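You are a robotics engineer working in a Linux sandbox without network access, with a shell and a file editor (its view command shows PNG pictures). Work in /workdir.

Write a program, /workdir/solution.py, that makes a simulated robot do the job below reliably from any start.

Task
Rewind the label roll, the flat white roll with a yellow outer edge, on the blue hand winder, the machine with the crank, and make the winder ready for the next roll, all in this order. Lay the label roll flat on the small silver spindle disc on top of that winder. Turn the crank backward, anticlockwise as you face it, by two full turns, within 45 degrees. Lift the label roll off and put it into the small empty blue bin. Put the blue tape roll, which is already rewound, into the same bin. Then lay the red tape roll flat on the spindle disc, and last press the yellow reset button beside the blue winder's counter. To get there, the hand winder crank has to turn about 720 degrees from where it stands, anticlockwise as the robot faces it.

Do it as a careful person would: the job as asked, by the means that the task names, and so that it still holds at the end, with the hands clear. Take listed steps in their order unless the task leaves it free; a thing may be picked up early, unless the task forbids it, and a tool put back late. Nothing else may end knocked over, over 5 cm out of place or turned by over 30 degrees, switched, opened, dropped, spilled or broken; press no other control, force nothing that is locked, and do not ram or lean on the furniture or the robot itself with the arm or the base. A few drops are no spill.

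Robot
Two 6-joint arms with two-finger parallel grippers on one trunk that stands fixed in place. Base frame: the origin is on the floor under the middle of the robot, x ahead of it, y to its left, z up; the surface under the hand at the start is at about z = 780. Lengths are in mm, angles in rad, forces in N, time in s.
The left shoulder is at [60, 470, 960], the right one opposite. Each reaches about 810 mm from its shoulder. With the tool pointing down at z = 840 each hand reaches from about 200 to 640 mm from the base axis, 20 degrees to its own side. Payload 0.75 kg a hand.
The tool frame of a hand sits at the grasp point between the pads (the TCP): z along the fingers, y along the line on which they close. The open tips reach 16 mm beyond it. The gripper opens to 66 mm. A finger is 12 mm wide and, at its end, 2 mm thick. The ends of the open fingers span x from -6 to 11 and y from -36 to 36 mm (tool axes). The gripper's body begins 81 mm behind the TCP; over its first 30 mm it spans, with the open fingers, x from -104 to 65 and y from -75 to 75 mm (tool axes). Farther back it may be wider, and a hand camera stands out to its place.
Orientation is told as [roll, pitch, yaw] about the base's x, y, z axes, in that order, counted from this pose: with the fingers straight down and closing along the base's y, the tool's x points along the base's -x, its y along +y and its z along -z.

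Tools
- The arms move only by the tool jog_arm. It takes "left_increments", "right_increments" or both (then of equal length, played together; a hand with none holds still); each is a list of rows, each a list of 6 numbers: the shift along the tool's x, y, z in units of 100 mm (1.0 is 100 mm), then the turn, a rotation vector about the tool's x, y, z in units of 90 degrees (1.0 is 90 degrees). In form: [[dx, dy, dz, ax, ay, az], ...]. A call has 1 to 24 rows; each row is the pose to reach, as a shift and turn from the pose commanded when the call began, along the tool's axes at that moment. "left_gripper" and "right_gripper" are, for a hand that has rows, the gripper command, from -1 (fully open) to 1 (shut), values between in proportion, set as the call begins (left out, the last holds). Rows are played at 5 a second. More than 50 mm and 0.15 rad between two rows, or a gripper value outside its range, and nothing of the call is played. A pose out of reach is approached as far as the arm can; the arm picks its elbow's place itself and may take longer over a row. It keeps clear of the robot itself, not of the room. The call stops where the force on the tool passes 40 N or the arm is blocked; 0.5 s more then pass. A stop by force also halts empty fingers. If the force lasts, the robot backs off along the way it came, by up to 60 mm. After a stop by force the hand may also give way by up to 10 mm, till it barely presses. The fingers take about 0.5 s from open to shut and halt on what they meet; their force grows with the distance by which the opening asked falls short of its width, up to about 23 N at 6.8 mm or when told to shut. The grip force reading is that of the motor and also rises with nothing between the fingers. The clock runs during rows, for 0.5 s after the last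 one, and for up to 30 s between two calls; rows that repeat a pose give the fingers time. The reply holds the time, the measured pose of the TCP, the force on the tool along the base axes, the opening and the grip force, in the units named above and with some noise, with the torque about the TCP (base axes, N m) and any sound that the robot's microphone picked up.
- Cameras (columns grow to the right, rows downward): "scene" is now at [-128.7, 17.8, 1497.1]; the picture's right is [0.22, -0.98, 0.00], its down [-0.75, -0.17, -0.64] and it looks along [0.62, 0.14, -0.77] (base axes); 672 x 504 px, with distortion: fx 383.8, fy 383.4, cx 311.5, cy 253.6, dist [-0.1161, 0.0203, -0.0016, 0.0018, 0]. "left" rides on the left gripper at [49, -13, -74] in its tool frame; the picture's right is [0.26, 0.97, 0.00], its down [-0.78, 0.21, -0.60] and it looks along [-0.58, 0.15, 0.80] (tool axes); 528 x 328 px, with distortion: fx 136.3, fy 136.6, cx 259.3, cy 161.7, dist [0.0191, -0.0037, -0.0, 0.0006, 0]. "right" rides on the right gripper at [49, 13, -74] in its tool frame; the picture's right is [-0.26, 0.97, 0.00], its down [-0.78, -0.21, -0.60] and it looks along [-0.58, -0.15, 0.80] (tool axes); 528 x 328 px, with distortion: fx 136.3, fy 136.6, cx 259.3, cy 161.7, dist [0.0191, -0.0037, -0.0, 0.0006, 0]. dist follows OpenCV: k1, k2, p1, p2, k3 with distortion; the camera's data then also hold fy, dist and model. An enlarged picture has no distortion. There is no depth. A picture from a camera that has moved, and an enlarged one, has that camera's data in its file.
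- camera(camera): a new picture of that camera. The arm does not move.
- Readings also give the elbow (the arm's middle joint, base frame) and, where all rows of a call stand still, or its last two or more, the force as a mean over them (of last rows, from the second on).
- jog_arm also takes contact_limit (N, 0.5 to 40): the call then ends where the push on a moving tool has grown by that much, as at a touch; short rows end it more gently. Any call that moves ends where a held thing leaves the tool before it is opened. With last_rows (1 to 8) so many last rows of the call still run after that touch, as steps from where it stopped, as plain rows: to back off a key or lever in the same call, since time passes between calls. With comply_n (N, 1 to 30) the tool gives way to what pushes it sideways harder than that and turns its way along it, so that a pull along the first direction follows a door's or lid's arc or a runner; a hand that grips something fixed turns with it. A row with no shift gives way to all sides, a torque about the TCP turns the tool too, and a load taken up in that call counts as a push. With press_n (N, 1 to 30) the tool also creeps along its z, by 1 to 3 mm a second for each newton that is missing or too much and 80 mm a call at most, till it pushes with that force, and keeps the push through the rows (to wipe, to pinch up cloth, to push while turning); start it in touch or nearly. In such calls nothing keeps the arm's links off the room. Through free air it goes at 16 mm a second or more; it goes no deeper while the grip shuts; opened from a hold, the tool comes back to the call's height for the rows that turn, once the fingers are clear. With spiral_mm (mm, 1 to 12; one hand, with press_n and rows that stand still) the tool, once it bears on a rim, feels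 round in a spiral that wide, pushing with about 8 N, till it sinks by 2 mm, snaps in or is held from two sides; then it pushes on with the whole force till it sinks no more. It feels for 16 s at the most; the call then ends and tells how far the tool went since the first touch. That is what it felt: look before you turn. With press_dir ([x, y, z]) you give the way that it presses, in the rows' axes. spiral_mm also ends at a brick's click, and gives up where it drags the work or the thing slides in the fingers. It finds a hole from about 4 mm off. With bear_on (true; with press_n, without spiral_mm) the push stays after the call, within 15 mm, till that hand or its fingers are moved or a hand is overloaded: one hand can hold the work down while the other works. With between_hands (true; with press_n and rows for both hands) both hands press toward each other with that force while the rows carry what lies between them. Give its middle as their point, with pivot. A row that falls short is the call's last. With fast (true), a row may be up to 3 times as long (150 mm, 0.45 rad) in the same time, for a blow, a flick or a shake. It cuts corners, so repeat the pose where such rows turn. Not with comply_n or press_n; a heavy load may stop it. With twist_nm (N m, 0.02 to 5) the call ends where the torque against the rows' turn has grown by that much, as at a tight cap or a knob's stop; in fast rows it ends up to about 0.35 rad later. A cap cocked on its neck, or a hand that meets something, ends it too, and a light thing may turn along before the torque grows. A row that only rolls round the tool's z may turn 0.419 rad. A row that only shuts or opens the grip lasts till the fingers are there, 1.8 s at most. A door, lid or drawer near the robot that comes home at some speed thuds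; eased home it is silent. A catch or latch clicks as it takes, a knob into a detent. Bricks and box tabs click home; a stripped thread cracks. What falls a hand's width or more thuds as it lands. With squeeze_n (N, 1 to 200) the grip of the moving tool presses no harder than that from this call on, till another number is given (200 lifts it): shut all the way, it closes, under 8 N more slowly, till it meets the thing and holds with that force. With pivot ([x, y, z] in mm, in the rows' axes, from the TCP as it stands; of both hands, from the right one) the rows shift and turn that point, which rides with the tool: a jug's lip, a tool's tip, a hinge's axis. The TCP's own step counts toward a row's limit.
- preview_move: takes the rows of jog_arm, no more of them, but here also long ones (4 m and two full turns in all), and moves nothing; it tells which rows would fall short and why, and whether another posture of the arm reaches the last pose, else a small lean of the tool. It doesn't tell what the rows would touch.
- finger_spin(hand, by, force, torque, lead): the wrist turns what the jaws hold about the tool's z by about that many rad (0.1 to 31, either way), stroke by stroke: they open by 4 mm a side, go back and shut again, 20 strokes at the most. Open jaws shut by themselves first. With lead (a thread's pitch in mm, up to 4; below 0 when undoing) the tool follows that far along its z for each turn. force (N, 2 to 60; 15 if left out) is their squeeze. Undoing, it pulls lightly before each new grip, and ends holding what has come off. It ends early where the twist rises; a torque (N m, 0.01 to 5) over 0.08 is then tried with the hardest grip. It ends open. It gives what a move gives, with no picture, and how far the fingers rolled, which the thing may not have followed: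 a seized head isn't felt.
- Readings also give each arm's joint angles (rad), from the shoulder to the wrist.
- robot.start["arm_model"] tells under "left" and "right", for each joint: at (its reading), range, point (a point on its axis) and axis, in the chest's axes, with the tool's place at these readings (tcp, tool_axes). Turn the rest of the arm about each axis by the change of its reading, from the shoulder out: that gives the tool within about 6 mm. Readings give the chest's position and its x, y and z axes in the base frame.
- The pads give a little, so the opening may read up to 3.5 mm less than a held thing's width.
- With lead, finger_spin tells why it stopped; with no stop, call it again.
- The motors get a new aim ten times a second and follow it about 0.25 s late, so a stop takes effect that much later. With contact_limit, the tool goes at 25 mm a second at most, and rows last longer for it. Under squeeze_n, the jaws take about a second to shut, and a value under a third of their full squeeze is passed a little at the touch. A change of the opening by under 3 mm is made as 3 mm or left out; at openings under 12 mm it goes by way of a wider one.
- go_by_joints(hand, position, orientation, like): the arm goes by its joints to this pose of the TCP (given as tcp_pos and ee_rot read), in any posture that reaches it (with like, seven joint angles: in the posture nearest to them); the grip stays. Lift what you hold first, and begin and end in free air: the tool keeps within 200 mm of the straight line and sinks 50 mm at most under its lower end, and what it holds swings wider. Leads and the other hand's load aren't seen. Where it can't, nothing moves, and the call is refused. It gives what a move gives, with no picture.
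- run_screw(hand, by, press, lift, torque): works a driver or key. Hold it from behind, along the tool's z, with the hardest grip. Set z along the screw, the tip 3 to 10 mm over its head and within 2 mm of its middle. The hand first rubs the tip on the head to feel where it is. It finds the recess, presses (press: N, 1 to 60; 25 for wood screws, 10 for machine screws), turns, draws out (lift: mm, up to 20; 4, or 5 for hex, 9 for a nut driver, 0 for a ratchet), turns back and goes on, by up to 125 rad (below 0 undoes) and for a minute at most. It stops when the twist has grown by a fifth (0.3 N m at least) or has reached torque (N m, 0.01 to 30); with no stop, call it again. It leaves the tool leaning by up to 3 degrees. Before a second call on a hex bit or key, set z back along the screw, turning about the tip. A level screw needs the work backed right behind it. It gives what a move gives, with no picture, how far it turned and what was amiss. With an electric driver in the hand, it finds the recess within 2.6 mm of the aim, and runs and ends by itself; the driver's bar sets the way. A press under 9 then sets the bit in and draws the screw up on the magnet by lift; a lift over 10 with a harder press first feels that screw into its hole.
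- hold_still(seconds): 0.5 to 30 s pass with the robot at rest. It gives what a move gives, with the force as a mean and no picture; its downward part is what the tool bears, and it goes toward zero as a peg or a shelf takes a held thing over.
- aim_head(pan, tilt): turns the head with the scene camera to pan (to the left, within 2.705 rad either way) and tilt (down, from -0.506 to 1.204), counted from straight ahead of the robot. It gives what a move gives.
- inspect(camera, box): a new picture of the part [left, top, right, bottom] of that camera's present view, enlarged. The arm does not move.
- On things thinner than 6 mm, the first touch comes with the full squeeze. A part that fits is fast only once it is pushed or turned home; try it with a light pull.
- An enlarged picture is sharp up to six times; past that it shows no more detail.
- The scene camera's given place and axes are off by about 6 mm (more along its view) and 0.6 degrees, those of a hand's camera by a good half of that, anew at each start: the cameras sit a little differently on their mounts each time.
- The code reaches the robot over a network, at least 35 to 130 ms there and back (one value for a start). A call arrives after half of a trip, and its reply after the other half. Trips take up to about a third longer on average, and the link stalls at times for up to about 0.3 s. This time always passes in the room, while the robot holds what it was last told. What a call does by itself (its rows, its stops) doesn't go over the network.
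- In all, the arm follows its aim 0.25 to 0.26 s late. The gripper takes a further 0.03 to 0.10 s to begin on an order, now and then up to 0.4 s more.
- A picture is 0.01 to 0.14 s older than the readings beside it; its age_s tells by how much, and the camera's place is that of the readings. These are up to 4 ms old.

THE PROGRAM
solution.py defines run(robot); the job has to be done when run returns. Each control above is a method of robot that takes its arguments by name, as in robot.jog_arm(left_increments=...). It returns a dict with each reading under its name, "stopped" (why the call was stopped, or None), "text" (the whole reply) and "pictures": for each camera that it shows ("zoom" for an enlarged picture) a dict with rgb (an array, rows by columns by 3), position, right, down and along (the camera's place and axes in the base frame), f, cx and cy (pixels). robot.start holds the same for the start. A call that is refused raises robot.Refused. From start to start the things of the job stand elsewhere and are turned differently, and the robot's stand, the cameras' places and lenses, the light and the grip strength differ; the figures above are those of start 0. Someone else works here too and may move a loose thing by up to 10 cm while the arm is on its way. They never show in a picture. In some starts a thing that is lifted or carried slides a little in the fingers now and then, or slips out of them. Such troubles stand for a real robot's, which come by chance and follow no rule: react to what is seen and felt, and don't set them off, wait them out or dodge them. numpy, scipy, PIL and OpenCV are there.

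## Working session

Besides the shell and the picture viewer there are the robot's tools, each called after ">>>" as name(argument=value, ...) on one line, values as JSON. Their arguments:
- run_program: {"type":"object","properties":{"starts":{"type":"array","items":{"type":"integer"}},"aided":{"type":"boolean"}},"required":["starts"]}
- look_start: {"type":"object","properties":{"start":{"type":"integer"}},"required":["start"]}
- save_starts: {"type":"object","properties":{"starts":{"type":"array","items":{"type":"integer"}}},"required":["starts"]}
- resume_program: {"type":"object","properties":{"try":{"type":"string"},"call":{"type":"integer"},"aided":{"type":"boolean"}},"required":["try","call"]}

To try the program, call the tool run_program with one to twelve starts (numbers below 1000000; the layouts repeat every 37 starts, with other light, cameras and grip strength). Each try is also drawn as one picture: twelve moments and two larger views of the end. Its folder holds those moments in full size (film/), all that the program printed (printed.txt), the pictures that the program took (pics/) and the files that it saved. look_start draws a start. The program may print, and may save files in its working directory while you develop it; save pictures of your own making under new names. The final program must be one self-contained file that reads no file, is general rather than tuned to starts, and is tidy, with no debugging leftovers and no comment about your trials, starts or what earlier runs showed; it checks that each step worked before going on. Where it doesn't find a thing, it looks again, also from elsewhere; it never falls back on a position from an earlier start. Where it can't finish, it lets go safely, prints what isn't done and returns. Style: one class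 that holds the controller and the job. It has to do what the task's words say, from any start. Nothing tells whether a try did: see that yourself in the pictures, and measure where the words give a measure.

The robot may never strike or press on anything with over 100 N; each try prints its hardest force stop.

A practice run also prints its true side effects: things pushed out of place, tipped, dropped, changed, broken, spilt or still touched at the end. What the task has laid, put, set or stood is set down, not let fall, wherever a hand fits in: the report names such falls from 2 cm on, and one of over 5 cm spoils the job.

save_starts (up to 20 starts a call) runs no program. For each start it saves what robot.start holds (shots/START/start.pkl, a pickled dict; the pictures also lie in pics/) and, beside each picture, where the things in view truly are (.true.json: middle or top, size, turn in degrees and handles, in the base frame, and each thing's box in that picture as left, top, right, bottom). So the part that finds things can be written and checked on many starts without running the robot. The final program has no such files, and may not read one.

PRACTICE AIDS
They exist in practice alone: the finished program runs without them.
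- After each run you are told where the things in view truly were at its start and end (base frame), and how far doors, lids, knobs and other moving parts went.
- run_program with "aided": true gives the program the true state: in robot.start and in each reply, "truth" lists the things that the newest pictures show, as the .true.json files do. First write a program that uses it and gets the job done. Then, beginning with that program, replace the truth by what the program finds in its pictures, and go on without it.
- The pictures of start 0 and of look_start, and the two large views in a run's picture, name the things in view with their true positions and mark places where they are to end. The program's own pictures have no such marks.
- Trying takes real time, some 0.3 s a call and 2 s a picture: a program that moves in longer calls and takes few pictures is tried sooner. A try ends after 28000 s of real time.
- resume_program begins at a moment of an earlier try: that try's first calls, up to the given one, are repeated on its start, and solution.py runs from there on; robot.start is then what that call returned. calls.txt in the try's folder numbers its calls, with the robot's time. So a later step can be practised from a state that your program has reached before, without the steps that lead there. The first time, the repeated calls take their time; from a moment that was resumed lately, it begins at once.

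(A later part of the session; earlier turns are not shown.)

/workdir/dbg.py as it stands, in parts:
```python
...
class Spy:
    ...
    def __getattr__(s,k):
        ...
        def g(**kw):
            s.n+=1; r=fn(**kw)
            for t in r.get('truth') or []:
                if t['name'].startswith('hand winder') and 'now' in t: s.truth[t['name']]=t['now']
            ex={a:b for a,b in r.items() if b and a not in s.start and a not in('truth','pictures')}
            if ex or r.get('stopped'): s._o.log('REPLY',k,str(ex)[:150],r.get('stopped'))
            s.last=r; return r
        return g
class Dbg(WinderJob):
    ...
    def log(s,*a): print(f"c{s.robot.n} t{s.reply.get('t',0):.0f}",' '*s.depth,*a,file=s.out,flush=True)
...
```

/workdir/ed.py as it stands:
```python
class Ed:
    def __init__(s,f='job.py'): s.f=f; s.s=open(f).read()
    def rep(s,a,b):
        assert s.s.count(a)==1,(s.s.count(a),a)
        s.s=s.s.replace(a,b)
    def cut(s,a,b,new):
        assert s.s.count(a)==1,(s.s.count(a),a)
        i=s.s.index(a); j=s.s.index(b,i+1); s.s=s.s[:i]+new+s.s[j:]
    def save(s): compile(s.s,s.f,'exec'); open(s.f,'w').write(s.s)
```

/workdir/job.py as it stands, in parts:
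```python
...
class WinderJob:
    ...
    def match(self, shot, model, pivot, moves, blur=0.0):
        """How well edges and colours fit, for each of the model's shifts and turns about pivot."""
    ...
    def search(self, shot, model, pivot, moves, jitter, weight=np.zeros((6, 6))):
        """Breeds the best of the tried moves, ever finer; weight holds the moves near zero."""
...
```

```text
truly, at the end (base frame, mm): tag roll middle [429.0, -207.0, 797.0], turned -74.0 degrees; hand winder spindle top [690.0, 290.0, 944.0], turned -50.0 degrees; hand winder crank middle [539.0, 286.0, 900.0], turned to -713.3 degrees (shut 0.0, open 360.0); wound bin middle [417.0, -165.0, 815.0], turned 180.0 degrees; tape roll middle [399.0, -105.0, 809.0], turned 177.0 degrees; tape roll middle [688.0, 287.0, 953.0], turned 141.0 degrees; hand winder reset button middle [566.0, 65.0, 860.0], slid to -0.0 (shut 0.0, open 6.0); slot liner former power switch middle [564.0, -510.0, 842.0], turned to 0.0 degrees (shut 0.0, open 90.0); bobbin middle [386.0, 695.0, 800.0], turned 180.0 degrees; wire offcut middle [366.0, 295.0, 784.0], turned 57.0 degrees; coil winder reset button middle [516.0, 730.0, 845.0], slid to -0.0 (shut 0.0, open 6.0); slot liner former guard middle [687.0, -555.0, 978.0], turned to -0.0 degrees (shut 0.0, open 95.0); bobbin middle [378.0, 780.0, 800.0], turned -154.0 degrees; slot liner former creasing roller middle [710.0, -550.0, 950.0], turned to 0.0 degrees (shut 0.0, open 360.0); wire offcut middle [412.0, 160.0, 784.0], turned -1.0 degrees; hand winder spindle middle [690.0, 290.0, 939.0], turned to -4279.6 degrees (shut 0.0, open 360.0)
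truly, parts that move: hand winder crank turns from 0 (shut) to 360 (open) degrees: -0 at the start, -713.3 to 1.1 on the way, -713.3 at the end; hand winder reset button slides from 0 (shut) to 6 (open) mm: -0 at the start, -0 to -0 on the way, -0 at the end; coil winder start button slides from 0 (shut) to 6 (open) mm: -0 at the start, -0 to -0 on the way, -0 at the end; coil winder reset button slides from 0 (shut) to 6 (open) mm: -0 at the start, -0 to -0 on the way, -0 at the end; hand winder spindle turns from 0 (shut) to 360 (open) degrees: -0 at the start, -4279.6 to 6.9 on the way, -4279.6 at the end; slot liner former power switch turns from 0 (shut) to 90 (open) degrees: 0 at the start, 0 to 0 on the way, 0 at the end; slot liner former guard turns from 0 (shut) to 95 (open) degrees: -0 at the start, -0 to -0 on the way, -0 at the end; hand winder spindle turns from 0 (shut) to 360 (open) degrees: -0 at the start, -0 to -0 on the way, -0 at the end
A step went wrong: stopped in row 12 (left hand): the force on the tool passed its limit at 40 N (the readings are from after the stop); the commanded pose is now the measured one
A step went wrong: the left hand does not get where it should
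A step went wrong: stopped in row 3 (left hand): the force on the tool passed its limit at 40 N (the readings are from after the stop); the commanded pose is now the measured one
A step went wrong: the left arm is too short for this way
A step went wrong: the left arm is too short for this way
A step went wrong: the left arm is too short for this way
A step went wrong: the left arm is too short for this way
A step went wrong: the left arm is too short for this way
A step went wrong: the left arm is too short for this way
A step went wrong: the left arm is too short for this way
A step went wrong: the left arm is too short for this way
Not done: lay the red tape roll on the disc; press the reset button.

start 25: the program ran to its end; ended at 626 s after 393 calls; force stops 1, the hardest at 40 N; side effects: none; picture: runs/012_start25/film.png
truly, at the start (base frame, mm): tag roll middle [323.0, 69.0, 793.0], turned -165.0 degrees; hand winder spindle top [690.0, 340.0, 944.0], turned -90.0 degrees; hand winder crank middle [539.0, 340.0, 900.0], turned to -0.0 degrees (shut 0.0, open 360.0); wound bin middle [366.0, -115.0, 815.0], turned 180.0 degrees; tape roll middle [493.0, -49.0, 789.0], turned -1.0 degrees; tape roll middle [594.0, -96.0, 789.0], turned 77.0 degrees; hand winder reset button middle [566.0, 115.0, 860.0], slid to -0.0 (shut 0.0, open 6.0); wire offcut middle [315.0, 345.0, 784.0], turned 57.0 degrees; wire offcut middle [361.0, 210.0, 784.0], turned -1.0 degrees; wire offcut middle [446.0, 107.0, 784.0], turned -111.0 degrees; hand winder spindle middle [690.0, 340.0, 939.0], turned to -0.0 degrees (shut 0.0, open 360.0)
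truly, at the end (base frame, mm): tag roll middle [355.0, -166.0, 797.0], turned -106.0 degrees; hand winder spindle top [690.0, 340.0, 944.0], turned -57.0 degrees; hand winder crank middle [539.0, 336.0, 900.0], turned to -714.5 degrees (shut 0.0, open 360.0); wound bin middle [366.0, -116.0, 815.0], turned 180.0 degrees; tape roll middle [352.0, -80.0, 793.0], turned 14.0 degrees; tape roll middle [693.0, 344.0, 953.0], turned 133.0 degrees; hand winder reset button middle [566.0, 115.0, 860.0], slid to -0.0 (shut 0.0, open 6.0); wire offcut middle [315.0, 345.0, 784.0], turned 57.0 degrees; slot liner former power switch middle [564.0, -460.0, 842.0], turned to 0.0 degrees (shut 0.0, open 90.0); bobbin middle [386.0, 745.0, 800.0], turned 180.0 degrees; wire offcut middle [361.0, 210.0, 784.0], turned -1.0 degrees; slot liner former guard middle [687.0, -505.0, 978.0], turned to -0.0 degrees (shut 0.0, open 95.0); bobbin middle [378.0, 830.0, 800.0], turned -154.0 degrees; slot liner former creasing roller middle [710.0, -500.0, 950.0], turned to 0.0 degrees (shut 0.0, open 360.0); hand winder spindle middle [690.0, 340.0, 939.0], turned to -4286.9 degrees (shut 0.0, open 360.0); slot lining bench first drawer middle [467.0, -640.0, 627.0], slid to 0.0 (shut 0.0, open 340.0)
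truly, parts that move: hand winder crank turns from 0 (shut) to 360 (open) degrees: -0 at the start, -714.6 to 1 on the way, -714.5 at the end; hand winder reset button slides from 0 (shut) to 6 (open) mm: -0 at the start, -0 to -0 on the way, -0 at the end; hand winder spindle turns from 0 (shut) to 360 (open) degrees: -0 at the start, -4287.6 to 6.1 on the way, -4286.9 at the end; coil winder start button slides from 0 (shut) to 6 (open) mm: -0 at the start, -0 to -0 on the way, -0 at the end; coil winder reset button slides from 0 (shut) to 6 (open) mm: -0 at the start, -0 to -0 on the way, -0 at the end; slot liner former power switch turns from 0 (shut) to 90 (open) degrees: 0 at the start, 0 to 0 on the way, 0 at the end; slot liner former guard turns from 0 (shut) to 95 (open) degrees: -0 at the start, -0 to -0 on the way, -0 at the end; slot liner former start button slides from 0 (shut) to 6 (open) mm: -0 at the start, -0 to -0 on the way, -0 at the end
A step went wrong: stopped in row 20 (left hand): the force on the tool passed its limit at 40 N (the readings are from after the stop); the commanded pose is now the measured one
A step went wrong: the left arm is too short for this way
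A step went wrong: the left arm is too short for this way
A step went wrong: the left arm is too short for this way
A step went wrong: the left arm is too short for this way
A step went wrong: the red tape roll is not where it was
A step went wrong: the red tape roll is not where it was
A step went wrong: the red tape roll is not where it was
A step went wrong: the left arm is too short for this way
A step went wrong: the left arm is too short for this way
Not done: lay the red tape roll on the disc; press the reset button.

start 26: the program ran to its end; ended at 534 s after 341 calls; force stops 0; side effects: none; picture: runs/012_start26/film.png
truly, at the start (base frame, mm): tag roll middle [323.0, 66.0, 793.0], turned -176.0 degrees; hand winder spindle top [690.0, 340.0, 944.0], turned -90.0 degrees; hand winder crank middle [539.0, 340.0, 900.0], turned to -0.0 degrees (shut 0.0, open 360.0); wound bin middle [353.0, -115.0, 815.0], turned -180.0 degrees; tape roll middle [509.0, -60.0, 789.0], turned -67.0 degrees; tape roll middle [634.0, -83.0, 789.0], turned 129.0 degrees; hand winder reset button middle [566.0, 115.0, 860.0], slid to -0.0 (shut 0.0, open 6.0); wire offcut middle [348.0, 210.0, 784.0], turned -1.0 degrees; wire offcut middle [302.0, 345.0, 784.0], turned 58.0 degrees; slot liner former power switch middle [564.0, -460.0, 842.0], turned to 0.0 degrees (shut 0.0, open 90.0); wire offcut middle [433.0, 107.0, 784.0], turned -111.0 degrees; slot liner former guard middle [688.0, -505.0, 978.0], turned to -0.0 degrees (shut 0.0, open 95.0)
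truly, at the end (base frame, mm): tag roll middle [341.0, -164.0, 797.0], turned 99.0 degrees; hand winder spindle top [690.0, 340.0, 944.0], turned -114.0 degrees; hand winder crank middle [539.0, 342.0, 900.0], turned to -724.0 degrees (shut 0.0, open 360.0); wound bin middle [353.0, -115.0, 815.0], turned 180.0 degrees; tape roll middle [334.0, -78.0, 793.0], turned -39.0 degrees; tape roll middle [688.0, 337.0, 953.0], turned -153.0 degrees; hand winder reset button middle [566.0, 115.0, 860.0], slid to -0.0 (shut 0.0, open 6.0); wire offcut middle [302.0, 345.0, 784.0], turned 58.0 degrees; slot liner former power switch middle [564.0, -460.0, 842.0], turned to 0.0 degrees (shut 0.0, open 90.0); bobbin middle [386.0, 745.0, 800.0], turned 180.0 degrees; coil winder start button middle [516.0, 710.0, 845.0], slid to -0.0 (shut 0.0, open 6.0); wire offcut middle [348.0, 210.0, 784.0], turned -1.0 degrees; slot liner former start button middle [566.0, -750.0, 848.0], slid to -0.0 (shut 0.0, open 6.0); slot liner former guard middle [688.0, -505.0, 978.0], turned to -0.0 degrees (shut 0.0, open 95.0); coil winder reset button middle [516.0, 780.0, 845.0], slid to -0.0 (shut 0.0, open 6.0); bobbin middle [378.0, 830.0, 800.0], turned -154.0 degrees
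truly, parts that move: hand winder crank turns from 0 (shut) to 360 (open) degrees: -0 at the start, -724.1 to -0 on the way, -724 at the end; hand winder reset button slides from 0 (shut) to 6 (open) mm: -0 at the start, -0 to 6 on the way, -0 at the end; slot liner former power switch turns from 0 (shut) to 90 (open) degrees: 0 at the start, 0 to 0 on the way, 0 at the end; slot liner former guard turns from 0 (shut) to 95 (open) degrees: -0 at the start, -0 to -0 on the way, -0 at the end; coil winder start button slides from 0 (shut) to 6 (open) mm: -0 at the start, -0 to -0 on the way, -0 at the end; coil winder reset button slides from 0 (shut) to 6 (open) mm: -0 at the start, -0 to -0 on the way, -0 at the end; hand winder spindle turns from 0 (shut) to 360 (open) degrees: -0 at the start, -4344.6 to -0 on the way, -4343.9 at the end; hand winder spindle turns from 0 (shut) to 360 (open) degrees: -0 at the start, -0 to -0 on the way, -0 at the end
A step went wrong: the left camera does not show what it should
A step went wrong: the left arm is too short for this way
The job is done.

start 27: the program ran to its end; ended at 729 s after 460 calls; force stops 1, the hardest at 40 N; side effects: none; picture: runs/012_start27/film.png
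truly, at the start (base frame, mm): tag roll middle [319.0, 73.0, 793.0], turned 179.0 degrees; hand winder spindle top [690.0, 340.0, 944.0], turned -90.0 degrees; hand winder crank middle [539.0, 340.0, 900.0], turned to -0.0 degrees (shut 0.0, open 360.0); wound bin middle [410.0, -117.0, 815.0], turned 174.0 degrees; tape roll middle [549.0, -5.0, 789.0], turned 95.0 degrees; tape roll middle [652.0, -145.0, 789.0], turned 84.0 degrees; hand winder reset button middle [566.0, 115.0, 860.0], slid to -0.0 (shut 0.0, open 6.0); wire offcut middle [395.0, 250.0, 784.0], turned -1.0 degrees; slot liner former power switch middle [564.0, -460.0, 842.0], turned to 0.0 degrees (shut 0.0, open 90.0); wire offcut middle [480.0, 147.0, 784.0], turned -111.0 degrees; wire offcut middle [349.0, 385.0, 784.0], turned 58.0 degrees; slot liner former guard middle [688.0, -505.0, 978.0], turned to -0.0 degrees (shut 0.0, open 95.0)
truly, at the end (base frame, mm): tag roll middle [417.0, -174.0, 797.0], turned -178.0 degrees; hand winder spindle top [690.0, 340.0, 944.0], turned -102.0 degrees; hand winder crank middle [539.0, 341.0, 900.0], turned to -722.1 degrees (shut 0.0, open 360.0); wound bin middle [410.0, -137.0, 815.0], turned 172.0 degrees; tape roll middle [393.0, -95.0, 807.0], turned 165.0 degrees; tape roll middle [691.0, 342.0, 953.0], turned 152.0 degrees; hand winder reset button middle [566.0, 115.0, 860.0], slid to -0.0 (shut 0.0, open 6.0); wire offcut middle [349.0, 385.0, 784.0], turned 58.0 degrees; slot liner former power switch middle [564.0, -460.0, 842.0], turned to 0.0 degrees (shut 0.0, open 90.0); bobbin middle [386.0, 745.0, 800.0], turned 180.0 degrees; coil winder start button middle [516.0, 710.0, 845.0], slid to -0.0 (shut 0.0, open 6.0); wire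 offcut middle [395.0, 250.0, 784.0], turned -1.0 degrees; coil winder reset button middle [516.0, 780.0, 845.0], slid to -0.0 (shut 0.0, open 6.0); bobbin middle [378.0, 830.0, 800.0], turned -154.0 degrees; slot liner former guard middle [688.0, -505.0, 978.0], turned to -0.0 degrees (shut 0.0, open 95.0); slot liner former creasing roller middle [710.0, -500.0, 950.0], turned to 0.0 degrees (shut 0.0, open 360.0)
truly, parts that move: hand winder crank turns from 0 (shut) to 360 (open) degrees: -0 at the start, -722.1 to -0 on the way, -722.1 at the end; hand winder reset button slides from 0 (shut) to 6 (open) mm: -0 at the start, -0 to 6 on the way, -0 at the end; slot liner former power switch turns from 0 (shut) to 90 (open) degrees: 0 at the start, 0 to 0 on the way, 0 at the end; slot liner former guard turns from 0 (shut) to 95 (open) degrees: -0 at the start, -0 to -0 on the way, -0 at the end; coil winder start button slides from 0 (shut) to 6 (open) mm: -0 at the start, -0 to -0 on the way, -0 at the end; coil winder reset button slides from 0 (shut) to 6 (open) mm: -0 at the start, -0 to -0 on the way, -0 at the end; hand winder spindle turns from 0 (shut) to 360 (open) degrees: -0 at the start, -4332.3 to -0 on the way, -4332.3 at the end; hand winder spindle turns from 0 (shut) to 360 (open) degrees: -0 at the start, -0 to -0 on the way, -0 at the end
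A step went wrong: the label roll is not where it was
A step went wrong: the label roll is not where it was
A step went wrong: the label roll is not where it was
A step went wrong: the label roll is not where it was
A step went wrong: the label roll is not where it was
A step went wrong: the label roll has been moved
A step went wrong: the red tape roll has been moved
The job is done.

start 29: the program ran to its end; ended at 1136 s after 815 calls; force stops 4, the hardest at 40 N; side effects: tape roll doesn't lie flat; picture: runs/012_start29/film.png
truly, at the start (base frame, mm): tag roll middle [312.0, 48.0, 793.0], turned 91.0 degrees; hand winder spindle top [690.0, 340.0, 944.0], turned -90.0 degrees; hand winder crank middle [539.0, 340.0, 900.0], turned to -0.0 degrees (shut 0.0, open 360.0); wound bin middle [374.0, -115.0, 815.0], turned -180.0 degrees; tape roll middle [520.0, -97.0, 789.0], turned 83.0 degrees; tape roll middle [673.0, -115.0, 789.0], turned 111.0 degrees; hand winder reset button middle [566.0, 115.0, 860.0], slid to -0.0 (shut 0.0, open 6.0); wire offcut middle [369.0, 210.0, 784.0], turned -1.0 degrees; wire offcut middle [323.0, 345.0, 784.0], turned 58.0 degrees; wire offcut middle [454.0, 107.0, 784.0], turned -111.0 degrees; slot liner former power switch middle [564.0, -460.0, 842.0], turned to 0.0 degrees (shut 0.0, open 90.0); slot liner former guard middle [688.0, -505.0, 978.0], turned to -0.0 degrees (shut 0.0, open 95.0)
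truly, at the end (base frame, mm): tag roll middle [364.0, -163.0, 797.0], turned 155.0 degrees; hand winder spindle top [690.0, 340.0, 944.0], turned -23.0 degrees; hand winder crank middle [539.0, 333.0, 899.0], turned to -708.9 degrees (shut 0.0, open 360.0); wound bin middle [374.0, -117.0, 815.0], turned -180.0 degrees; tape roll middle [352.0, -59.0, 809.0], turned 102.0 degrees; tape roll middle [670.0, 354.0, 954.0], turned -179.0 degrees; hand winder reset button middle [566.0, 115.0, 860.0], slid to -0.0 (shut 0.0, open 6.0); wire offcut middle [323.0, 345.0, 784.0], turned 58.0 degrees; bobbin middle [386.0, 745.0, 800.0], turned 180.0 degrees; slot liner former power switch middle [564.0, -460.0, 842.0], turned to 0.0 degrees (shut 0.0, open 90.0); wire offcut middle [369.0, 210.0, 784.0], turned -1.0 degrees; bobbin middle [378.0, 830.0, 800.0], turned -154.0 degrees; slot liner former guard middle [688.0, -505.0, 978.0], turned to -0.0 degrees (shut 0.0, open 95.0); slot liner former start button middle [566.0, -750.0, 848.0], slid to -0.0 (shut 0.0, open 6.0); hand winder spindle middle [690.0, 340.0, 939.0], turned to -4253.4 degrees (shut 0.0, open 360.0); slot liner former creasing roller middle [710.0, -500.0, 950.0], turned to 0.0 degrees (shut 0.0, open 360.0)
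truly, parts that move: hand winder crank turns from 0 (shut) to 360 (open) degrees: -0 at the start, -714.4 to -0 on the way, -708.9 at the end; hand winder reset button slides from 0 (shut) to 6 (open) mm: -0 at the start, -0 to 6 on the way, -0 at the end; slot liner former power switch turns from 0 (shut) to 90 (open) degrees: 0 at the start, 0 to 0 on the way, 0 at the end; slot liner former guard turns from 0 (shut) to 95 (open) degrees: -0 at the start, -0 to -0 on the way, -0 at the end; coil winder start button slides from 0 (shut) to 6 (open) mm: -0 at the start, -0 to -0 on the way, -0 at the end; coil winder reset button slides from 0 (shut) to 6 (open) mm: -0 at the start, -0 to -0 on the way, -0 at the end; hand winder spindle turns from 0 (shut) to 360 (open) degrees: -0 at the start, -4286.7 to -0 on the way, -4253.4 at the end; hand winder spindle turns from 0 (shut) to 360 (open) degrees: -0 at the start, -0 to -0 on the way, -0 at the end
A step went wrong: stopped in row 14 (left hand): the force on the tool passed its limit at 40 N (the readings are from after the stop); the commanded pose is now the measured one
A step went wrong: stopped in row 24 (left hand): the force on the tool passed its limit at 40 N (the readings are from after the stop); the commanded pose is now the measured one
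A step went wrong: stopped in row 15 (left hand): the force on the tool passed its limit at 40 N (the readings are from after the stop); the commanded pose is now the measured one
A step went wrong: stopped in row 6 (right hand): the held thing left the tool; the commanded pose is now the measured one
A step went wrong: the left arm is too short for this way
A step went wrong: the red tape roll has been moved
A step went wrong: stopped in row 5 (left hand): the force on the tool passed its limit at 40 N (the readings are from after the stop); the commanded pose is now the measured one
A step went wrong: the red tape roll has been moved
A step went wrong: the red tape roll has been moved
A step went wrong: the red tape roll is not where it was
A step went wrong: the red tape roll has been moved
A step went wrong: the red tape roll has been moved
A step went wrong: the red tape roll has been moved
Not done: press the reset button.

start 30: the program ran to its end; ended at 691 s after 422 calls; force stops 0; side effects: none; picture: runs/012_start30/film.png
truly, at the start (base frame, mm): tag roll middle [345.0, 99.0, 793.0], turned 57.0 degrees; hand winder spindle top [690.0, 340.0, 944.0], turned -90.0 degrees; hand winder crank middle [539.0, 340.0, 900.0], turned to -0.0 degrees (shut 0.0, open 360.0); wound bin middle [367.0, -106.0, 815.0], turned -85.0 degrees; tape roll middle [533.0, 7.0, 789.0], turned -174.0 degrees; tape roll middle [565.0, -99.0, 789.0], turned 162.0 degrees; hand winder reset button middle [566.0, 115.0, 860.0], slid to -0.0 (shut 0.0, open 6.0); wire offcut middle [395.0, 236.0, 784.0], turned -1.0 degrees; wire offcut middle [349.0, 371.0, 784.0], turned 58.0 degrees; slot liner former power switch middle [564.0, -460.0,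 842.0], turned to 0.0 degrees (shut 0.0, open 90.0); wire offcut middle [480.0, 133.0, 784.0], turned -111.0 degrees; slot liner former guard middle [688.0, -505.0, 978.0], turned to -0.0 degrees (shut 0.0, open 95.0)
truly, at the end (base frame, mm): tag roll middle [406.0, -91.0, 797.0], turned 111.0 degrees; hand winder spindle top [690.0, 340.0, 944.0], turned -47.0 degrees; hand winder crank middle [539.0, 336.0, 900.0], turned to -712.8 degrees (shut 0.0, open 360.0); wound bin middle [361.0, -108.0, 815.0], turned -84.0 degrees; tape roll middle [324.0, -119.0, 793.0], turned 95.0 degrees; tape roll middle [516.0, -22.0, 789.0], turned -129.0 degrees; hand winder reset button middle [566.0, 115.0, 860.0], slid to -0.0 (shut 0.0, open 6.0); wire offcut middle [349.0, 371.0, 784.0], turned 58.0 degrees; slot liner former power switch middle [564.0, -460.0, 842.0], turned to 0.0 degrees (shut 0.0, open 90.0); wire offcut middle [395.0, 236.0, 784.0], turned -1.0 degrees; bobbin middle [386.0, 745.0, 800.0], turned 180.0 degrees; slot liner former guard middle [688.0, -505.0, 978.0], turned to -0.0 degrees (shut 0.0, open 95.0); slot liner former creasing roller middle [710.0, -500.0, 950.0], turned to 0.0 degrees (shut 0.0, open 360.0); slot lining bench first drawer middle [467.0, -640.0, 627.0], slid to 0.0 (shut 0.0, open 340.0); bobbin middle [378.0, 830.0, 800.0], turned -154.0 degrees; hand winder spindle middle [690.0, 340.0, 939.0], turned to -4276.7 degrees (shut 0.0, open 360.0)
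truly, parts that move: hand winder crank turns from 0 (shut) to 360 (open) degrees: -0 at the start, -714.8 to -0 on the way, -712.8 at the end; hand winder reset button slides from 0 (shut) to 6 (open) mm: -0 at the start, -0 to -0 on the way, -0 at the end; slot liner former power switch turns from 0 (shut) to 90 (open) degrees: 0 at the start, 0 to 0 on the way, 0 at the end; slot liner former guard turns from 0 (shut) to 95 (open) degrees: -0 at the start, -0 to -0 on the way, -0 at the end; coil winder start button slides from 0 (shut) to 6 (open) mm: -0 at the start, -0 to -0 on the way, -0 at the end; coil winder reset button slides from 0 (shut) to 6 (open) mm: -0 at the start, -0 to -0 on the way, -0 at the end; hand winder spindle turns from 0 (shut) to 360 (open) degrees: -0 at the start, -4288.9 to -0 on the way, -4276.7 at the end; hand winder spindle turns from 0 (shut) to 360 (open) degrees: -0 at the start, -0 to -0 on the way, -0 at the end
A step went wrong: the left hand does not get where it should
A step went wrong: the left arm is too short for this way
A step went wrong: the left arm is too short for this way
A step went wrong: the left arm is too short for this way
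A step went wrong: the left camera does not show what it should
A step went wrong: the left camera does not show what it should
A step went wrong: the left camera does not show what it should
A step went wrong: the left camera does not show what it should
A step went wrong: the left camera does not show what it should
A step went wrong: the left camera does not show what it should
Not done: lay the red tape roll on the disc; press the reset button.

start 31: the program ran to its end; ended at 505 s after 336 calls; force stops 0; side effects: none; picture: runs/012_start31/film.png
truly, at the start (base frame, mm): tag roll middle [366.0, 54.0, 793.0], turned -79.0 degrees; hand winder spindle top [690.0, 340.0, 944.0], turned -90.0 degrees; hand winder crank middle [539.0, 340.0, 900.0], turned to -0.0 degrees (shut 0.0, open 360.0); wound bin middle [359.0, -127.0, 815.0], turned -87.0 degrees; tape roll middle [480.0, 15.0, 789.0], turned 101.0 degrees; tape roll middle [527.0, -106.0, 789.0], turned -83.0 degrees; hand winder reset button middle [566.0, 115.0, 860.0], slid to -0.0 (shut 0.0, open 6.0); wire offcut middle [373.0, 210.0, 784.0], turned -1.0 degrees; wire offcut middle [327.0, 345.0, 784.0], turned 57.0 degrees; wire offcut middle [458.0, 107.0, 784.0], turned -111.0 degrees
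truly, at the end (base frame, mm): tag roll middle [403.0, -123.0, 797.0], turned -102.0 degrees; hand winder spindle top [690.0, 340.0, 944.0], turned -109.0 degrees; hand winder crank middle [539.0, 342.0, 900.0], turned to -723.1 degrees (shut 0.0, open 360.0); wound bin middle [358.0, -130.0, 815.0], turned -88.0 degrees; tape roll middle [322.0, -150.0, 793.0], turned 93.0 degrees; tape roll middle [693.0, 346.0, 953.0], turned -23.0 degrees; hand winder reset button middle [566.0, 115.0, 860.0], slid to -0.0 (shut 0.0, open 6.0); wire offcut middle [327.0, 345.0, 784.0], turned 57.0 degrees; slot liner former power switch middle [564.0, -460.0, 842.0], turned to 0.0 degrees (shut 0.0, open 90.0); bobbin middle [386.0, 745.0, 800.0], turned 180.0 degrees; coil winder start button middle [516.0, 710.0, 845.0], slid to -0.0 (shut 0.0, open 6.0); wire offcut middle [373.0, 210.0, 784.0], turned -1.0 degrees; slot liner former guard middle [687.0, -505.0, 978.0], turned to -0.0 degrees (shut 0.0, open 95.0); slot liner former creasing roller middle [710.0, -500.0, 950.0], turned to 0.0 degrees (shut 0.0, open 360.0); coil winder reset button middle [516.0, 780.0, 845.0], slid to -0.0 (shut 0.0, open 6.0); hand winder spindle middle [690.0, 340.0, 939.0], turned to -4338.8 degrees (shut 0.0, open 360.0)
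truly, parts that move: hand winder crank turns from 0 (shut) to 360 (open) degrees: -0 at the start, -723.1 to -0 on the way, -723.1 at the end; hand winder reset button slides from 0 (shut) to 6 (open) mm: -0 at the start, -0 to 6 on the way, -0 at the end; coil winder start button slides from 0 (shut) to 6 (open) mm: -0 at the start, -0 to -0 on the way, -0 at the end; coil winder reset button slides from 0 (shut) to 6 (open) mm: -0 at the start, -0 to -0 on the way, -0 at the end; hand winder spindle turns from 0 (shut) to 360 (open) degrees: -0 at the start, -4338.8 to -0 on the way, -4338.8 at the end; slot liner former guard turns from 0 (shut) to 95 (open) degrees: -0 at the start, -0 to -0 on the way, -0 at the end; slot liner former creasing roller turns from 0 (shut) to 360 (open) degrees: 0 at the start, 0 to 0 on the way, 0 at the end; slot liner former power switch turns from 0 (shut) to 90 (open) degrees: 0 at the start, 0 to 0 on the way, 0 at the end
The job is done.

start 34: the program ran to its end; ended at 671 s after 402 calls; force stops 0; side effects: none; picture: runs/012_start34/film.png
truly, at the start (base frame, mm): tag roll middle [317.0, 131.0, 793.0], turned -146.0 degrees; hand winder spindle top [690.0, 390.0, 944.0], turned -90.0 degrees; hand winder crank middle [539.0, 390.0, 900.0], turned to -0.0 degrees (shut 0.0, open 360.0); wound bin middle [371.0, -65.0, 815.0], turned -180.0 degrees; tape roll middle [539.0, 132.0, 789.0], turned 166.0 degrees; tape roll middle [630.0, -95.0, 789.0], turned 177.0 degrees; hand winder reset button middle [566.0, 165.0, 860.0], slid to -0.0 (shut 0.0, open 6.0); wire offcut middle [366.0, 260.0, 784.0], turned -1.0 degrees; wire offcut middle [320.0, 395.0, 784.0], turned 58.0 degrees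; wire offcut middle [451.0, 157.0, 784.0], turned -111.0 degrees; slot liner former power switch middle [564.0, -410.0, 842.0], turned to 0.0 degrees (shut 0.0, open 90.0); slot liner former guard middle [688.0, -455.0, 978.0], turned to -0.0 degrees (shut 0.0, open 95.0); hand winder spindle middle [690.0, 390.0, 939.0], turned to -0.0 degrees (shut 0.0, open 360.0)
truly, at the end (base frame, mm): tag roll middle [360.0, -106.0, 797.0], turned -56.0 degrees; hand winder spindle top [690.0, 390.0, 944.0], turned -17.0 degrees; hand winder crank middle [539.0, 383.0, 899.0], turned to -707.8 degrees (shut 0.0, open 360.0); wound bin middle [372.0, -64.0, 815.0], turned 180.0 degrees; tape roll middle [393.0, -26.0, 793.0], turned 72.0 degrees; tape roll middle [689.0, 394.0, 953.0], turned -106.0 degrees; hand winder reset button middle [566.0, 165.0, 860.0], slid to -0.0 (shut 0.0, open 6.0); wire offcut middle [320.0, 395.0, 784.0], turned 58.0 degrees; slot liner former power switch middle [564.0, -410.0, 842.0], turned to 0.0 degrees (shut 0.0, open 90.0); slot liner former start button middle [566.0, -700.0, 848.0], slid to -0.0 (shut 0.0, open 6.0); wire offcut middle [366.0, 260.0, 784.0], turned -1.0 degrees; slot liner former guard middle [688.0, -455.0, 978.0], turned to -0.0 degrees (shut 0.0, open 95.0); coil winder start button middle [516.0, 760.0, 845.0], slid to -0.0 (shut 0.0, open 6.0); bobbin middle [386.0, 795.0, 800.0], turned 180.0 degrees; slot liner former creasing roller middle [710.0, -450.0, 950.0], turned to 0.0 degrees (shut 0.0, open 360.0); hand winder spindle middle [690.0, 390.0, 939.0], turned to -4247.0 degrees (shut 0.0, open 360.0)
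truly, parts that move: hand winder crank turns from 0 (shut) to 360 (open) degrees: -0 at the start, -708.6 to -0 on the way, -707.8 at the end; hand winder reset button slides from 0 (shut) to 6 (open) mm: -0 at the start, -0 to -0 on the way, -0 at the end; slot liner former power switch turns from 0 (shut) to 90 (open) degrees: 0 at the start, 0 to 0 on the way, 0 at the end; slot liner former guard turns from 0 (shut) to 95 (open) degrees: -0 at the start, -0 to -0 on the way, -0 at the end; hand winder spindle turns from 0 (shut) to 360 (open) degrees: -0 at the start, -4251.7 to -0 on the way, -4247 at the end; coil winder start button slides from 0 (shut) to 6 (open) mm: -0 at the start, -0 to -0 on the way, -0 at the end; coil winder reset button slides from 0 (shut) to 6 (open) mm: -0 at the start, -0 to -0 on the way, -0 at the end; slot liner former start button slides from 0 (shut) to 6 (open) mm: -0 at the start, -0 to -0 on the way, -0 at the end
A step went wrong: the label roll has been moved
A step went wrong: the left hand does not get where it should
A step went wrong: the left arm is too short for this way
A step went wrong: the left arm is too short for this way
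A step went wrong: the left hand does not get where it should
A step went wrong: the left hand does not get where it should
A step went wrong: the left arm is too short for this way
A step went wrong: the left arm is too short for this way
A step went wrong: the left hand does not get where it should
A step went wrong: the left hand does not get where it should
A step went wrong: the left arm is too short for this way
Not done: lay the red tape roll on the disc; press the reset button.

start 36: the program ran to its end; ended at 750 s after 531 calls; force stops 0; side effects: none; picture: runs/012_start36/film.png
truly, at the start (base frame, mm): tag roll middle [315.0, 55.0, 793.0], turned 82.0 degrees; hand winder spindle top [690.0, 340.0, 944.0], turned -90.0 degrees; hand winder crank middle [539.0, 340.0, 900.0], turned to -0.0 degrees (shut 0.0, open 360.0); wound bin middle [411.0, -107.0, 815.0], turned -103.0 degrees; tape roll middle [534.0, 56.0, 789.0], turned -38.0 degrees; tape roll middle [609.0, -83.0, 789.0], turned 48.0 degrees; hand winder reset button middle [566.0, 115.0, 860.0], slid to -0.0 (shut 0.0, open 6.0); wire offcut middle [345.0, 210.0, 784.0], turned -1.0 degrees; wire offcut middle [299.0, 345.0, 784.0], turned 57.0 degrees; wire offcut middle [430.0, 107.0, 784.0], turned -111.0 degrees
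truly, at the end (base frame, mm): tag roll middle [455.0, -122.0, 797.0], turned 115.0 degrees; hand winder spindle top [690.0, 340.0, 944.0], turned -63.0 degrees; hand winder crank middle [539.0, 337.0, 900.0], turned to -715.5 degrees (shut 0.0, open 360.0); wound bin middle [409.0, -112.0, 815.0], turned -101.0 degrees; tape roll middle [377.0, -86.0, 793.0], turned -9.0 degrees; tape roll middle [694.0, 340.0, 953.0], turned 54.0 degrees; hand winder reset button middle [566.0, 115.0, 860.0], slid to -0.0 (shut 0.0, open 6.0); wire offcut middle [299.0, 345.0, 784.0], turned 57.0 degrees; slot liner former power switch middle [564.0, -460.0, 842.0], turned to 0.0 degrees (shut 0.0, open 90.0); bobbin middle [386.0, 745.0, 800.0], turned 180.0 degrees; wire offcut middle [345.0, 210.0, 784.0], turned -1.0 degrees; coil winder start button middle [516.0, 710.0, 845.0], slid to -0.0 (shut 0.0, open 6.0); slot liner former guard middle [687.0, -505.0, 978.0], turned to -0.0 degrees (shut 0.0, open 95.0); coil winder reset button middle [516.0, 780.0, 845.0], slid to -0.0 (shut 0.0, open 6.0); bobbin middle [378.0, 830.0, 800.0], turned -154.0 degrees; slot liner former creasing roller middle [710.0, -500.0, 950.0], turned to 0.0 degrees (shut 0.0, open 360.0)
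truly, parts that move: hand winder crank turns from 0 (shut) to 360 (open) degrees: -0 at the start, -716.2 to 1.9 on the way, -715.5 at the end; hand winder reset button slides from 0 (shut) to 6 (open) mm: -0 at the start, -0 to 6 on the way, -0 at the end; coil winder start button slides from 0 (shut) to 6 (open) mm: -0 at the start, -0 to -0 on the way, -0 at the end; coil winder reset button slides from 0 (shut) to 6 (open) mm: -0 at the start, -0 to -0 on the way, -0 at the end; hand winder spindle turns from 0 (shut) to 360 (open) degrees: -0 at the start, -4297 to 11.4 on the way, -4292.9 at the end; hand winder spindle turns from 0 (shut) to 360 (open) degrees: -0 at the start, -0 to -0 on the way, -0 at the end; slot liner former guard turns from 0 (shut) to 95 (open) degrees: -0 at the start, -0 to -0 on the way, -0 at the end; slot liner former creasing roller turns from 0 (shut) to 360 (open) degrees: 0 at the start, 0 to 0 on the way, 0 at the end
The job is done.
```

```bash
cd /workdir; cat > lg.py <<'E'
import sys,re,glob
# lg.py run start from to [pattern-to-drop]
L=open(glob.glob(f'/workdir/runs/{sys.argv[1]}_start{sys.argv[2]}/log.txt')[0]).read().split('\n')
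a,b=int(sys.argv[3]),int(sys.argv[4]); drop=sys.argv[5] if len(sys.argv)>5 else 'NOTHING'
for l in L:
    m=re.match(r'c(\d+) ',l)
    if m and a<=int(m[1])<=b and not re.search(drop,l):
        l=re.sub(r" \['\[.*","",l); l=re.sub(r' t\d+ +',' ',l); l=re.sub(r' truth \{.*','',l); print(l[:150])
E
grep -n "EXC" runs/012_start16/log.txt | grep -v bring | cut -c1-100 | head -20; grep "bring red" runs/012_start16/log.txt | head -3
```

```text
276:c156 t267    put #32 EXC Retry('the left arm is too short for this way') ['[0.59 1.00]', '[0.59 
564:c298 t470    pick #54 EXC Retry('the left arm is too short for this way') ['[0.50 1.00]', '[0.80
586:c306 t487    pick #56 EXC Retry('the left arm is too short for this way') ['[0.85 1.00]', '[0.85
604:c312 t502    pick #58 EXC Retry('the left arm is too short for this way') ['[0.86 1.00]', '[0.86
622:c318 t518    pick #60 EXC Retry('the left arm is too short for this way') ['[0.77 0.95]', '[0.77
644:c326 t536    pick #62 EXC Retry('the left arm is too short for this way') ['[0.77 0.95]', '[0.79
666:c334 t554    pick #64 EXC Retry('the left arm is too short for this way') ['[0.85 1.00]', '[0.85
692:c346 t576    pick #66 EXC Retry('the left hand does not get where it should') ['[0.82 0.94]', '[
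714:c354 t592    pick #68 EXC Retry('the left arm is too short for this way') ['[0.85 1.00]', '[0.84
819:c410 t665    pick #76 EXC Retry('the left hand does not get where it should') ['[0.55 0.96]', '[
c227 t367  bring red tape roll disc
c255 t404  bring red tape roll disc
c292 t456  bring red tape roll disc
```

```bash
cd /workdir; python3 lg.py 012 16 262 276 'find_bin'; echo ...; python3 lg.py 012 16 286 307 'find_bin'
```

```text
c262 REPLY jog_arm {"left joints allow a turn about the tool's z of": [2.269, -3.665]} None
c262 move l [564 -10 830] err [1.2 0.5 -1.0] 0.2d n 1 F [-17 12 6]
c263 REPLY jog_arm {"left joints allow a turn about the tool's z of": [2.269, -3.665]} None
c264 REPLY jog_arm {"left joints allow a turn about the tool's z of": [2.269, -3.665]} None
c265 REPLY jog_arm {"left joints allow a turn about the tool's z of": [2.269, -3.665]} None
c265 move l [564 -10 830] err [-0.3 -0.5 -0.9] 0.2d n 3 F [1 -2 -7]
c266 find_roll #49 red tape roll [590 4 790][1 2 -0] 0.84
c266 corr l [-1.4 1.4 -0.4] [-1.1 -0.4 0.0] shift [-1.7 14.8 -3.6] tw [-0.6 1.0 2.6]
c267 REPLY jog_arm {"left joints allow a turn about the tool's z of": [2.269, -3.665]} None
c268 REPLY jog_arm {"left joints allow a turn about the tool's z of": [2.269, -3.665]} None
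c268 move l [564 -10 830] err [-0.1 -0.2 -0.4] 0.6d n 2 F [3 -2 5]
c269 REPLY jog_arm {"left joints allow a turn about the tool's z of": [2.269, -3.665]} None
c269 move l [564 -10 803] err [-1.9 -0.2 -1.2] 0.3d n 1 F [-10 8 6]
c270 REPLY jog_arm {'left_mean force': [-8.35, 6.83, 5.81], 'right_mean force': [-2.69, -0.05, 0.19], "left joints allow a turn about the tool's z of"
c270 gap l 0 -> 16.1
c271 REPLY jog_arm {"left joints allow a turn about the tool's z of": [2.443, -3.665]} None
c271 move l [564 -10 853] err [-2.1 1.8 -11.3] 1.0d n 1 F [1 -1 -10]
c272 load #50 [0.80 0.99] d [-1.0 2.4 1.1] [-0.4 -2.2 -0.1] grip [1.5 -32.2 12.0] gap 15.7
c272 put 
c273 REPLY jog_arm {"left joints allow a turn about the tool's z of": [2.618, -3.316]} None
c273 travel l [725 369 1019] err [-0.8 0.6 4.4] tilt 49 q [-0.12 0.63 0.97 -0.28 0.69 0.33] r561 trim [-0 -8 -0 -2 1 1]
c274 load #51 [0.82 1.00] d [2.7 0.5 -0.8] [0.2 0.8 -0.0] grip [-1.3 -32.6 12.9] gap 15.7
c274 corr l [1.6 -6.8 3.2] [1.2 0.6 -0.2] shift [-0.1 8.0 -0.4] tw [-1.0 2.0 3.4]
c274 sight_well #51 [0.72 0.73 0.67]
c275 REPLY jog_arm {"left joints allow a turn about the tool's z of": [2.618, -3.491]} None
c276 REPLY jog_arm {"left joints allow a turn about the tool's z of": [2.618, -3.491]} None
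...
c286 REPLY jog_arm {"left joints allow a turn about the tool's z of": [2.443, -3.491]} None
c286 move l [723 370 968] err [0.6 -0.4 3.3] 0.4d n 1 F [3 0 7]
c287 REPLY jog_arm {"left joints allow a turn about the tool's z of": [2.443, -3.491]} None
c287 move l [723 370 964] err [1.6 0.1 6.8] 0.9d n 1 F [5 1 9]
c288 REPLY jog_arm {"left joints allow a turn about the tool's z of": [2.443, -3.491]} None
c288 move l [723 370 960] err [2.0 -0.0 10.0] 1.1d n 1 F [7 -1 11]
c289 REPLY jog_arm {"left joints allow a turn about the tool's z of": [2.443, -3.491]} None
c289 push #52 got 10.0 of 35
c290 REPLY jog_arm {'left_mean force': [-3.57, 0.12, 2.83], 'right_mean force': [0.0, 0.36, 0.52], "left joints allow a turn about the tool's z of": [
c290 gap l 30 -> 29.7
c291 REPLY jog_arm {"left joints allow a turn about the tool's z of": [2.618, -3.491]} None
c291 move l [725 370 990] err [-0.8 0.4 -4.0] 0.5d n 1 F [2 -1 -9]
c292 REPLY jog_arm {"left joints allow a turn about the tool's z of": [2.618, -3.491]} None
c292 move l [724 370 1021] err [0.1 -0.1 -2.0] 0.2d n 1 F [3 -1 -8]
c292 bring red tape roll disc
c293 REPLY jog_arm {"left joints allow a turn about the tool's z of": [2.967, -2.967]} None
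c293 travel l [320 500 1000] err [-2.0 0.2 9.0] tilt 15 q [0.10 -0.53 2.27 -0.02 1.08 -0.05] r308 trim [-2 9 -6 2 4 -4]
c295 find_roll #53 label roll [449 -68 795][0 1 0] 0.83
c295 find_roll #53 blue tape roll [365 -51 792][1 1 -0] 0.78
c295 find_roll #53 red tape roll [758 410 936][1 -0 -0] 0.86
c295 destinations #53 disc[737 402]0+5/66424 bench[410 83]14+0/1 bench[590 3]15+3/4 bench[550 73]14+0/6 bench[590 -47]31+17/1 bench[640 3]46+36/7 benc
c295 pick red tape roll
c296 REPLY jog_arm {'left_mean force': [-3.03, 0.56, 3.69], 'right_mean force': [-0.39, -0.21, 0.29], "left joints allow a turn about the tool's z of"
c296 gap l 36 -> 35.7
c297 REPLY jog_arm {"left joints allow a turn about the tool's z of": [3.491, -2.618]} None
c297 travel l [763 381 1010] err [-17.3 3.0 -8.1] tilt 39 q [-0.20 0.94 0.41 0.25 1.14 -0.46] r603 trim [0 6 -15 -1 8 4]
c298 find_roll #54 red tape roll [736 398 952][0 1 0] 0.80
c298 corr l [14.4 8.4 -16.1] [0.4 -1.5 -0.0] shift [14.0 16.3 -16.3] tw [-1.2 0.2 3.6]
c298 pick #54 EXC Retry('the left arm is too short for this way')
c298 bring #54 EXC Retry('the left arm is too short for this way')
c298 withdraw 
c299 REPLY jog_arm {'left_mean force': [-25.12, 4.59, -4.58], 'right_mean force': [-0.44, 0.31, -0.04], "left joints allow a turn about the tool's z o
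c299 gap l 36 -> 35.7
c300 REPLY jog_arm {"left joints allow a turn about the tool's z of": [3.491, -2.443]} None
c300 move l [738 389 1021] err [-0.6 -0.3 -11.3] 1.4d n 1 F [4 -1 -6]
c300 bring red tape roll disc
c301 REPLY jog_arm {"left joints allow a turn about the tool's z of": [3.142, -2.967]} None
c301 travel l [320 500 1000] err [3.7 0.4 12.5] tilt 15 q [0.07 -0.56 2.22 -0.02 1.18 -0.08] r322 trim [-1 6 -4 -1 1 -0]
c303 find_roll #55 label roll [447 -68 797][0 1 0] 0.84
c303 find_roll #55 blue tape roll [365 -51 792][0 1 -0] 0.77
c303 find_roll #55 red tape roll [755 409 937][1 -0 10] 0.88
c303 destinations #55 disc[737 402]0+4/66424 bench[410 83]14+0/1 bench[590 3]14+3/4 bench[550 73]13+0/6 bench[590 -47]31+17/1 bench[640 3]35+24/7 benc
c303 pick red tape roll
c304 REPLY jog_arm {'left_mean force': [-2.38, -0.56, 2.52], 'right_mean force': [-0.49, 0.35, 0.24], "left joints allow a turn about the tool's z of"
c304 gap l 36 -> 35.7
c305 REPLY jog_arm {"left joints allow a turn about the tool's z of": [4.189, -1.92]} None
c305 travel l [733 428 1011] err [-16.1 3.9 -7.8] tilt 47 q [-0.29 0.94 0.40 0.75 1.43 -1.18] r603 trim [1 5 -13 0 4 6]
c306 find_roll #56 red tape roll [751 405 934][0 1 50] 0.85
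c306 corr l [2.7 1.7 3.0] [1.6 -1.0 -0.0] shift [16.7 18.0 -13.3] tw [-1.4 -1.6 3.8]
c306 pick #56 EXC Retry('the left arm is too short for this way')
c306 bring #56 EXC Retry('the left arm is too short for this way')
c306 withdraw 
c306 bring red tape roll disc
c307 REPLY jog_arm {"left joints allow a turn about the tool's z of": [3.142, -2.967]} None
c307 travel l [320 500 1000] err [2.5 -0.2 9.0] tilt 15 q [0.06 -0.54 2.22 -0.02 1.21 -0.09] r322 trim [2 9 -2 -1 -0 5]
```

```bash
cd /workdir; cat runs/012_*/log.txt | grep REPLY | grep -o "['\"][a-z_ ']*['\"]:" | sort | uniq -c; for f in runs/012_*/log.txt; do sed -i -E "/REPLY.* None$/d; s/REPLY ([a-z_]+) \{.*(stopped in)/REPLY \1 \2/" $f; done; python3 - <<'E'
from ed import Ed
d=Ed('dbg.py'); d.cut("ex={a:b","            s.last=r","""snd=[l for l in r.get('text','').split('\\n') if any(w in l for w in('sound','heard','click','thud'))]
            if snd or r.get('stopped'): s._o.log('REPLY',k,str(snd)[:150],(r.get('stopped') or '')[:80])
"""); d.save()
E
for s in 4 9 16 24 25 26 27 29 30 31 34 36; do echo == $s; awk '/EXC/&&$3!="bring"&&$3!="wind"{printf "%s %s %s %s|", $1,$3,$4,substr($0,index($0,"Retry(")+7,38)}' runs/012_start$s/log.txt | sed 's/the left //g; s/the //g; s/arm is too short for this way[^|]*/SHORT/g; s/hand does not get where it sh[^|]*/NOTGET/g; s/camera does not show[^|]*/CAM/g'; echo; done
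```

```text
   3299 "left joints allow a turn about the tool's z of":
    804 "right joints allow a turn about the tool's z of":
     10 'heard':
    665 'left_mean force':
    665 'right_mean force':
   1002 'stops so far':
== 4
c338 pick #60 SHORT|
== 9
c303 put #53 stopped in row 5 (right hand): hel|
== 16
c156 put #32 SHORT|c298 pick #54 SHORT|c306 pick #56 SHORT|c312 pick #58 SHORT|c318 pick #60 SHORT|c326 pick #62 SHORT|c334 pick #64 SHORT|c346 pick #66 NOTGET|c354 pick #68 SHORT|c410 pick #76 NOTGET|
== 24
c342 pick #61 NOTGET|c344 withdraw #61 stopped in row 3 (left hand): forc|c352 pick #63 SHORT|c360 pick #65 SHORT|c366 pick #67 SHORT|c374 pick #69 SHORT|c382 pick #71 SHORT|c398 pick #74 SHORT|c406 pick #76 SHORT|c414 pick #78 SHORT|
== 25
c291 pick #54 SHORT|c299 pick #56 SHORT|c305 pick #58 SHORT|c313 pick #60 SHORT|c321 pick #62 red tape roll is not where it was'|c327 pick #64 red tape roll is not where it was'|c335 pick #66 red tape roll is not where it was'|c341 pick #68 SHORT|c347 pick #70 SHORT|
== 26
c154 sight_well #32 CAM|c154 put #32 CAM|c160 put #34 SHORT|
== 27
c54 pick #15 label roll is not where it was') [|c60 pick #17 label roll is not where it was') [|c66 pick #19 label roll is not where it was') [|c72 pick #21 label roll is not where it was') [|c78 pick #23 label roll is not where it was') [|c84 pick #25 label roll has been moved') ['[0.2|c403 pick #77 red tape roll has been moved') ['[|
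== 29
c227 put #47 stopped in row 6 (right hand): hel|c420 pick #78 SHORT|c468 pick #86 red tape roll has been moved') ['[|c649 pick #116 stopped in row 5 (left hand): forc|c747 pick #132 red tape roll has been moved') ['[|c785 pick #140 red tape roll has been moved') ['[|c791 pick #142 red tape roll is not where it was'|c797 pick #144 red tape roll has been moved') ['[|c803 pick #146 red tape roll has been moved') ['[|c811 pick #148 red tape roll has been moved') ['[|
== 30
c337 pick #61 NOTGET|c345 pick #63 SHORT|c353 pick #65 SHORT|c359 pick #67 SHORT|c382 sight_well #72 CAM|c382 put #72 CAM|c386 sight_well #74 CAM|c386 put #74 CAM|c390 sight_well #76 CAM|c390 put #76 CAM|c394 sight_well #78 CAM|c394 put #78 CAM|c398 sight_well #80 CAM|c398 put #80 CAM|c402 sight_well #82 CAM|c402 put #82 CAM|
== 31

== 34
c23 pick #9 label roll has been moved') ['[0.0|c303 pick #54 NOTGET|c311 pick #56 SHORT|c317 pick #58 SHORT|c330 pick #60 NOTGET|c348 pick #63 NOTGET|c356 pick #65 SHORT|c364 pick #67 SHORT|c376 pick #69 NOTGET|c390 pick #71 NOTGET|c398 pick #73 SHORT|
== 36
```

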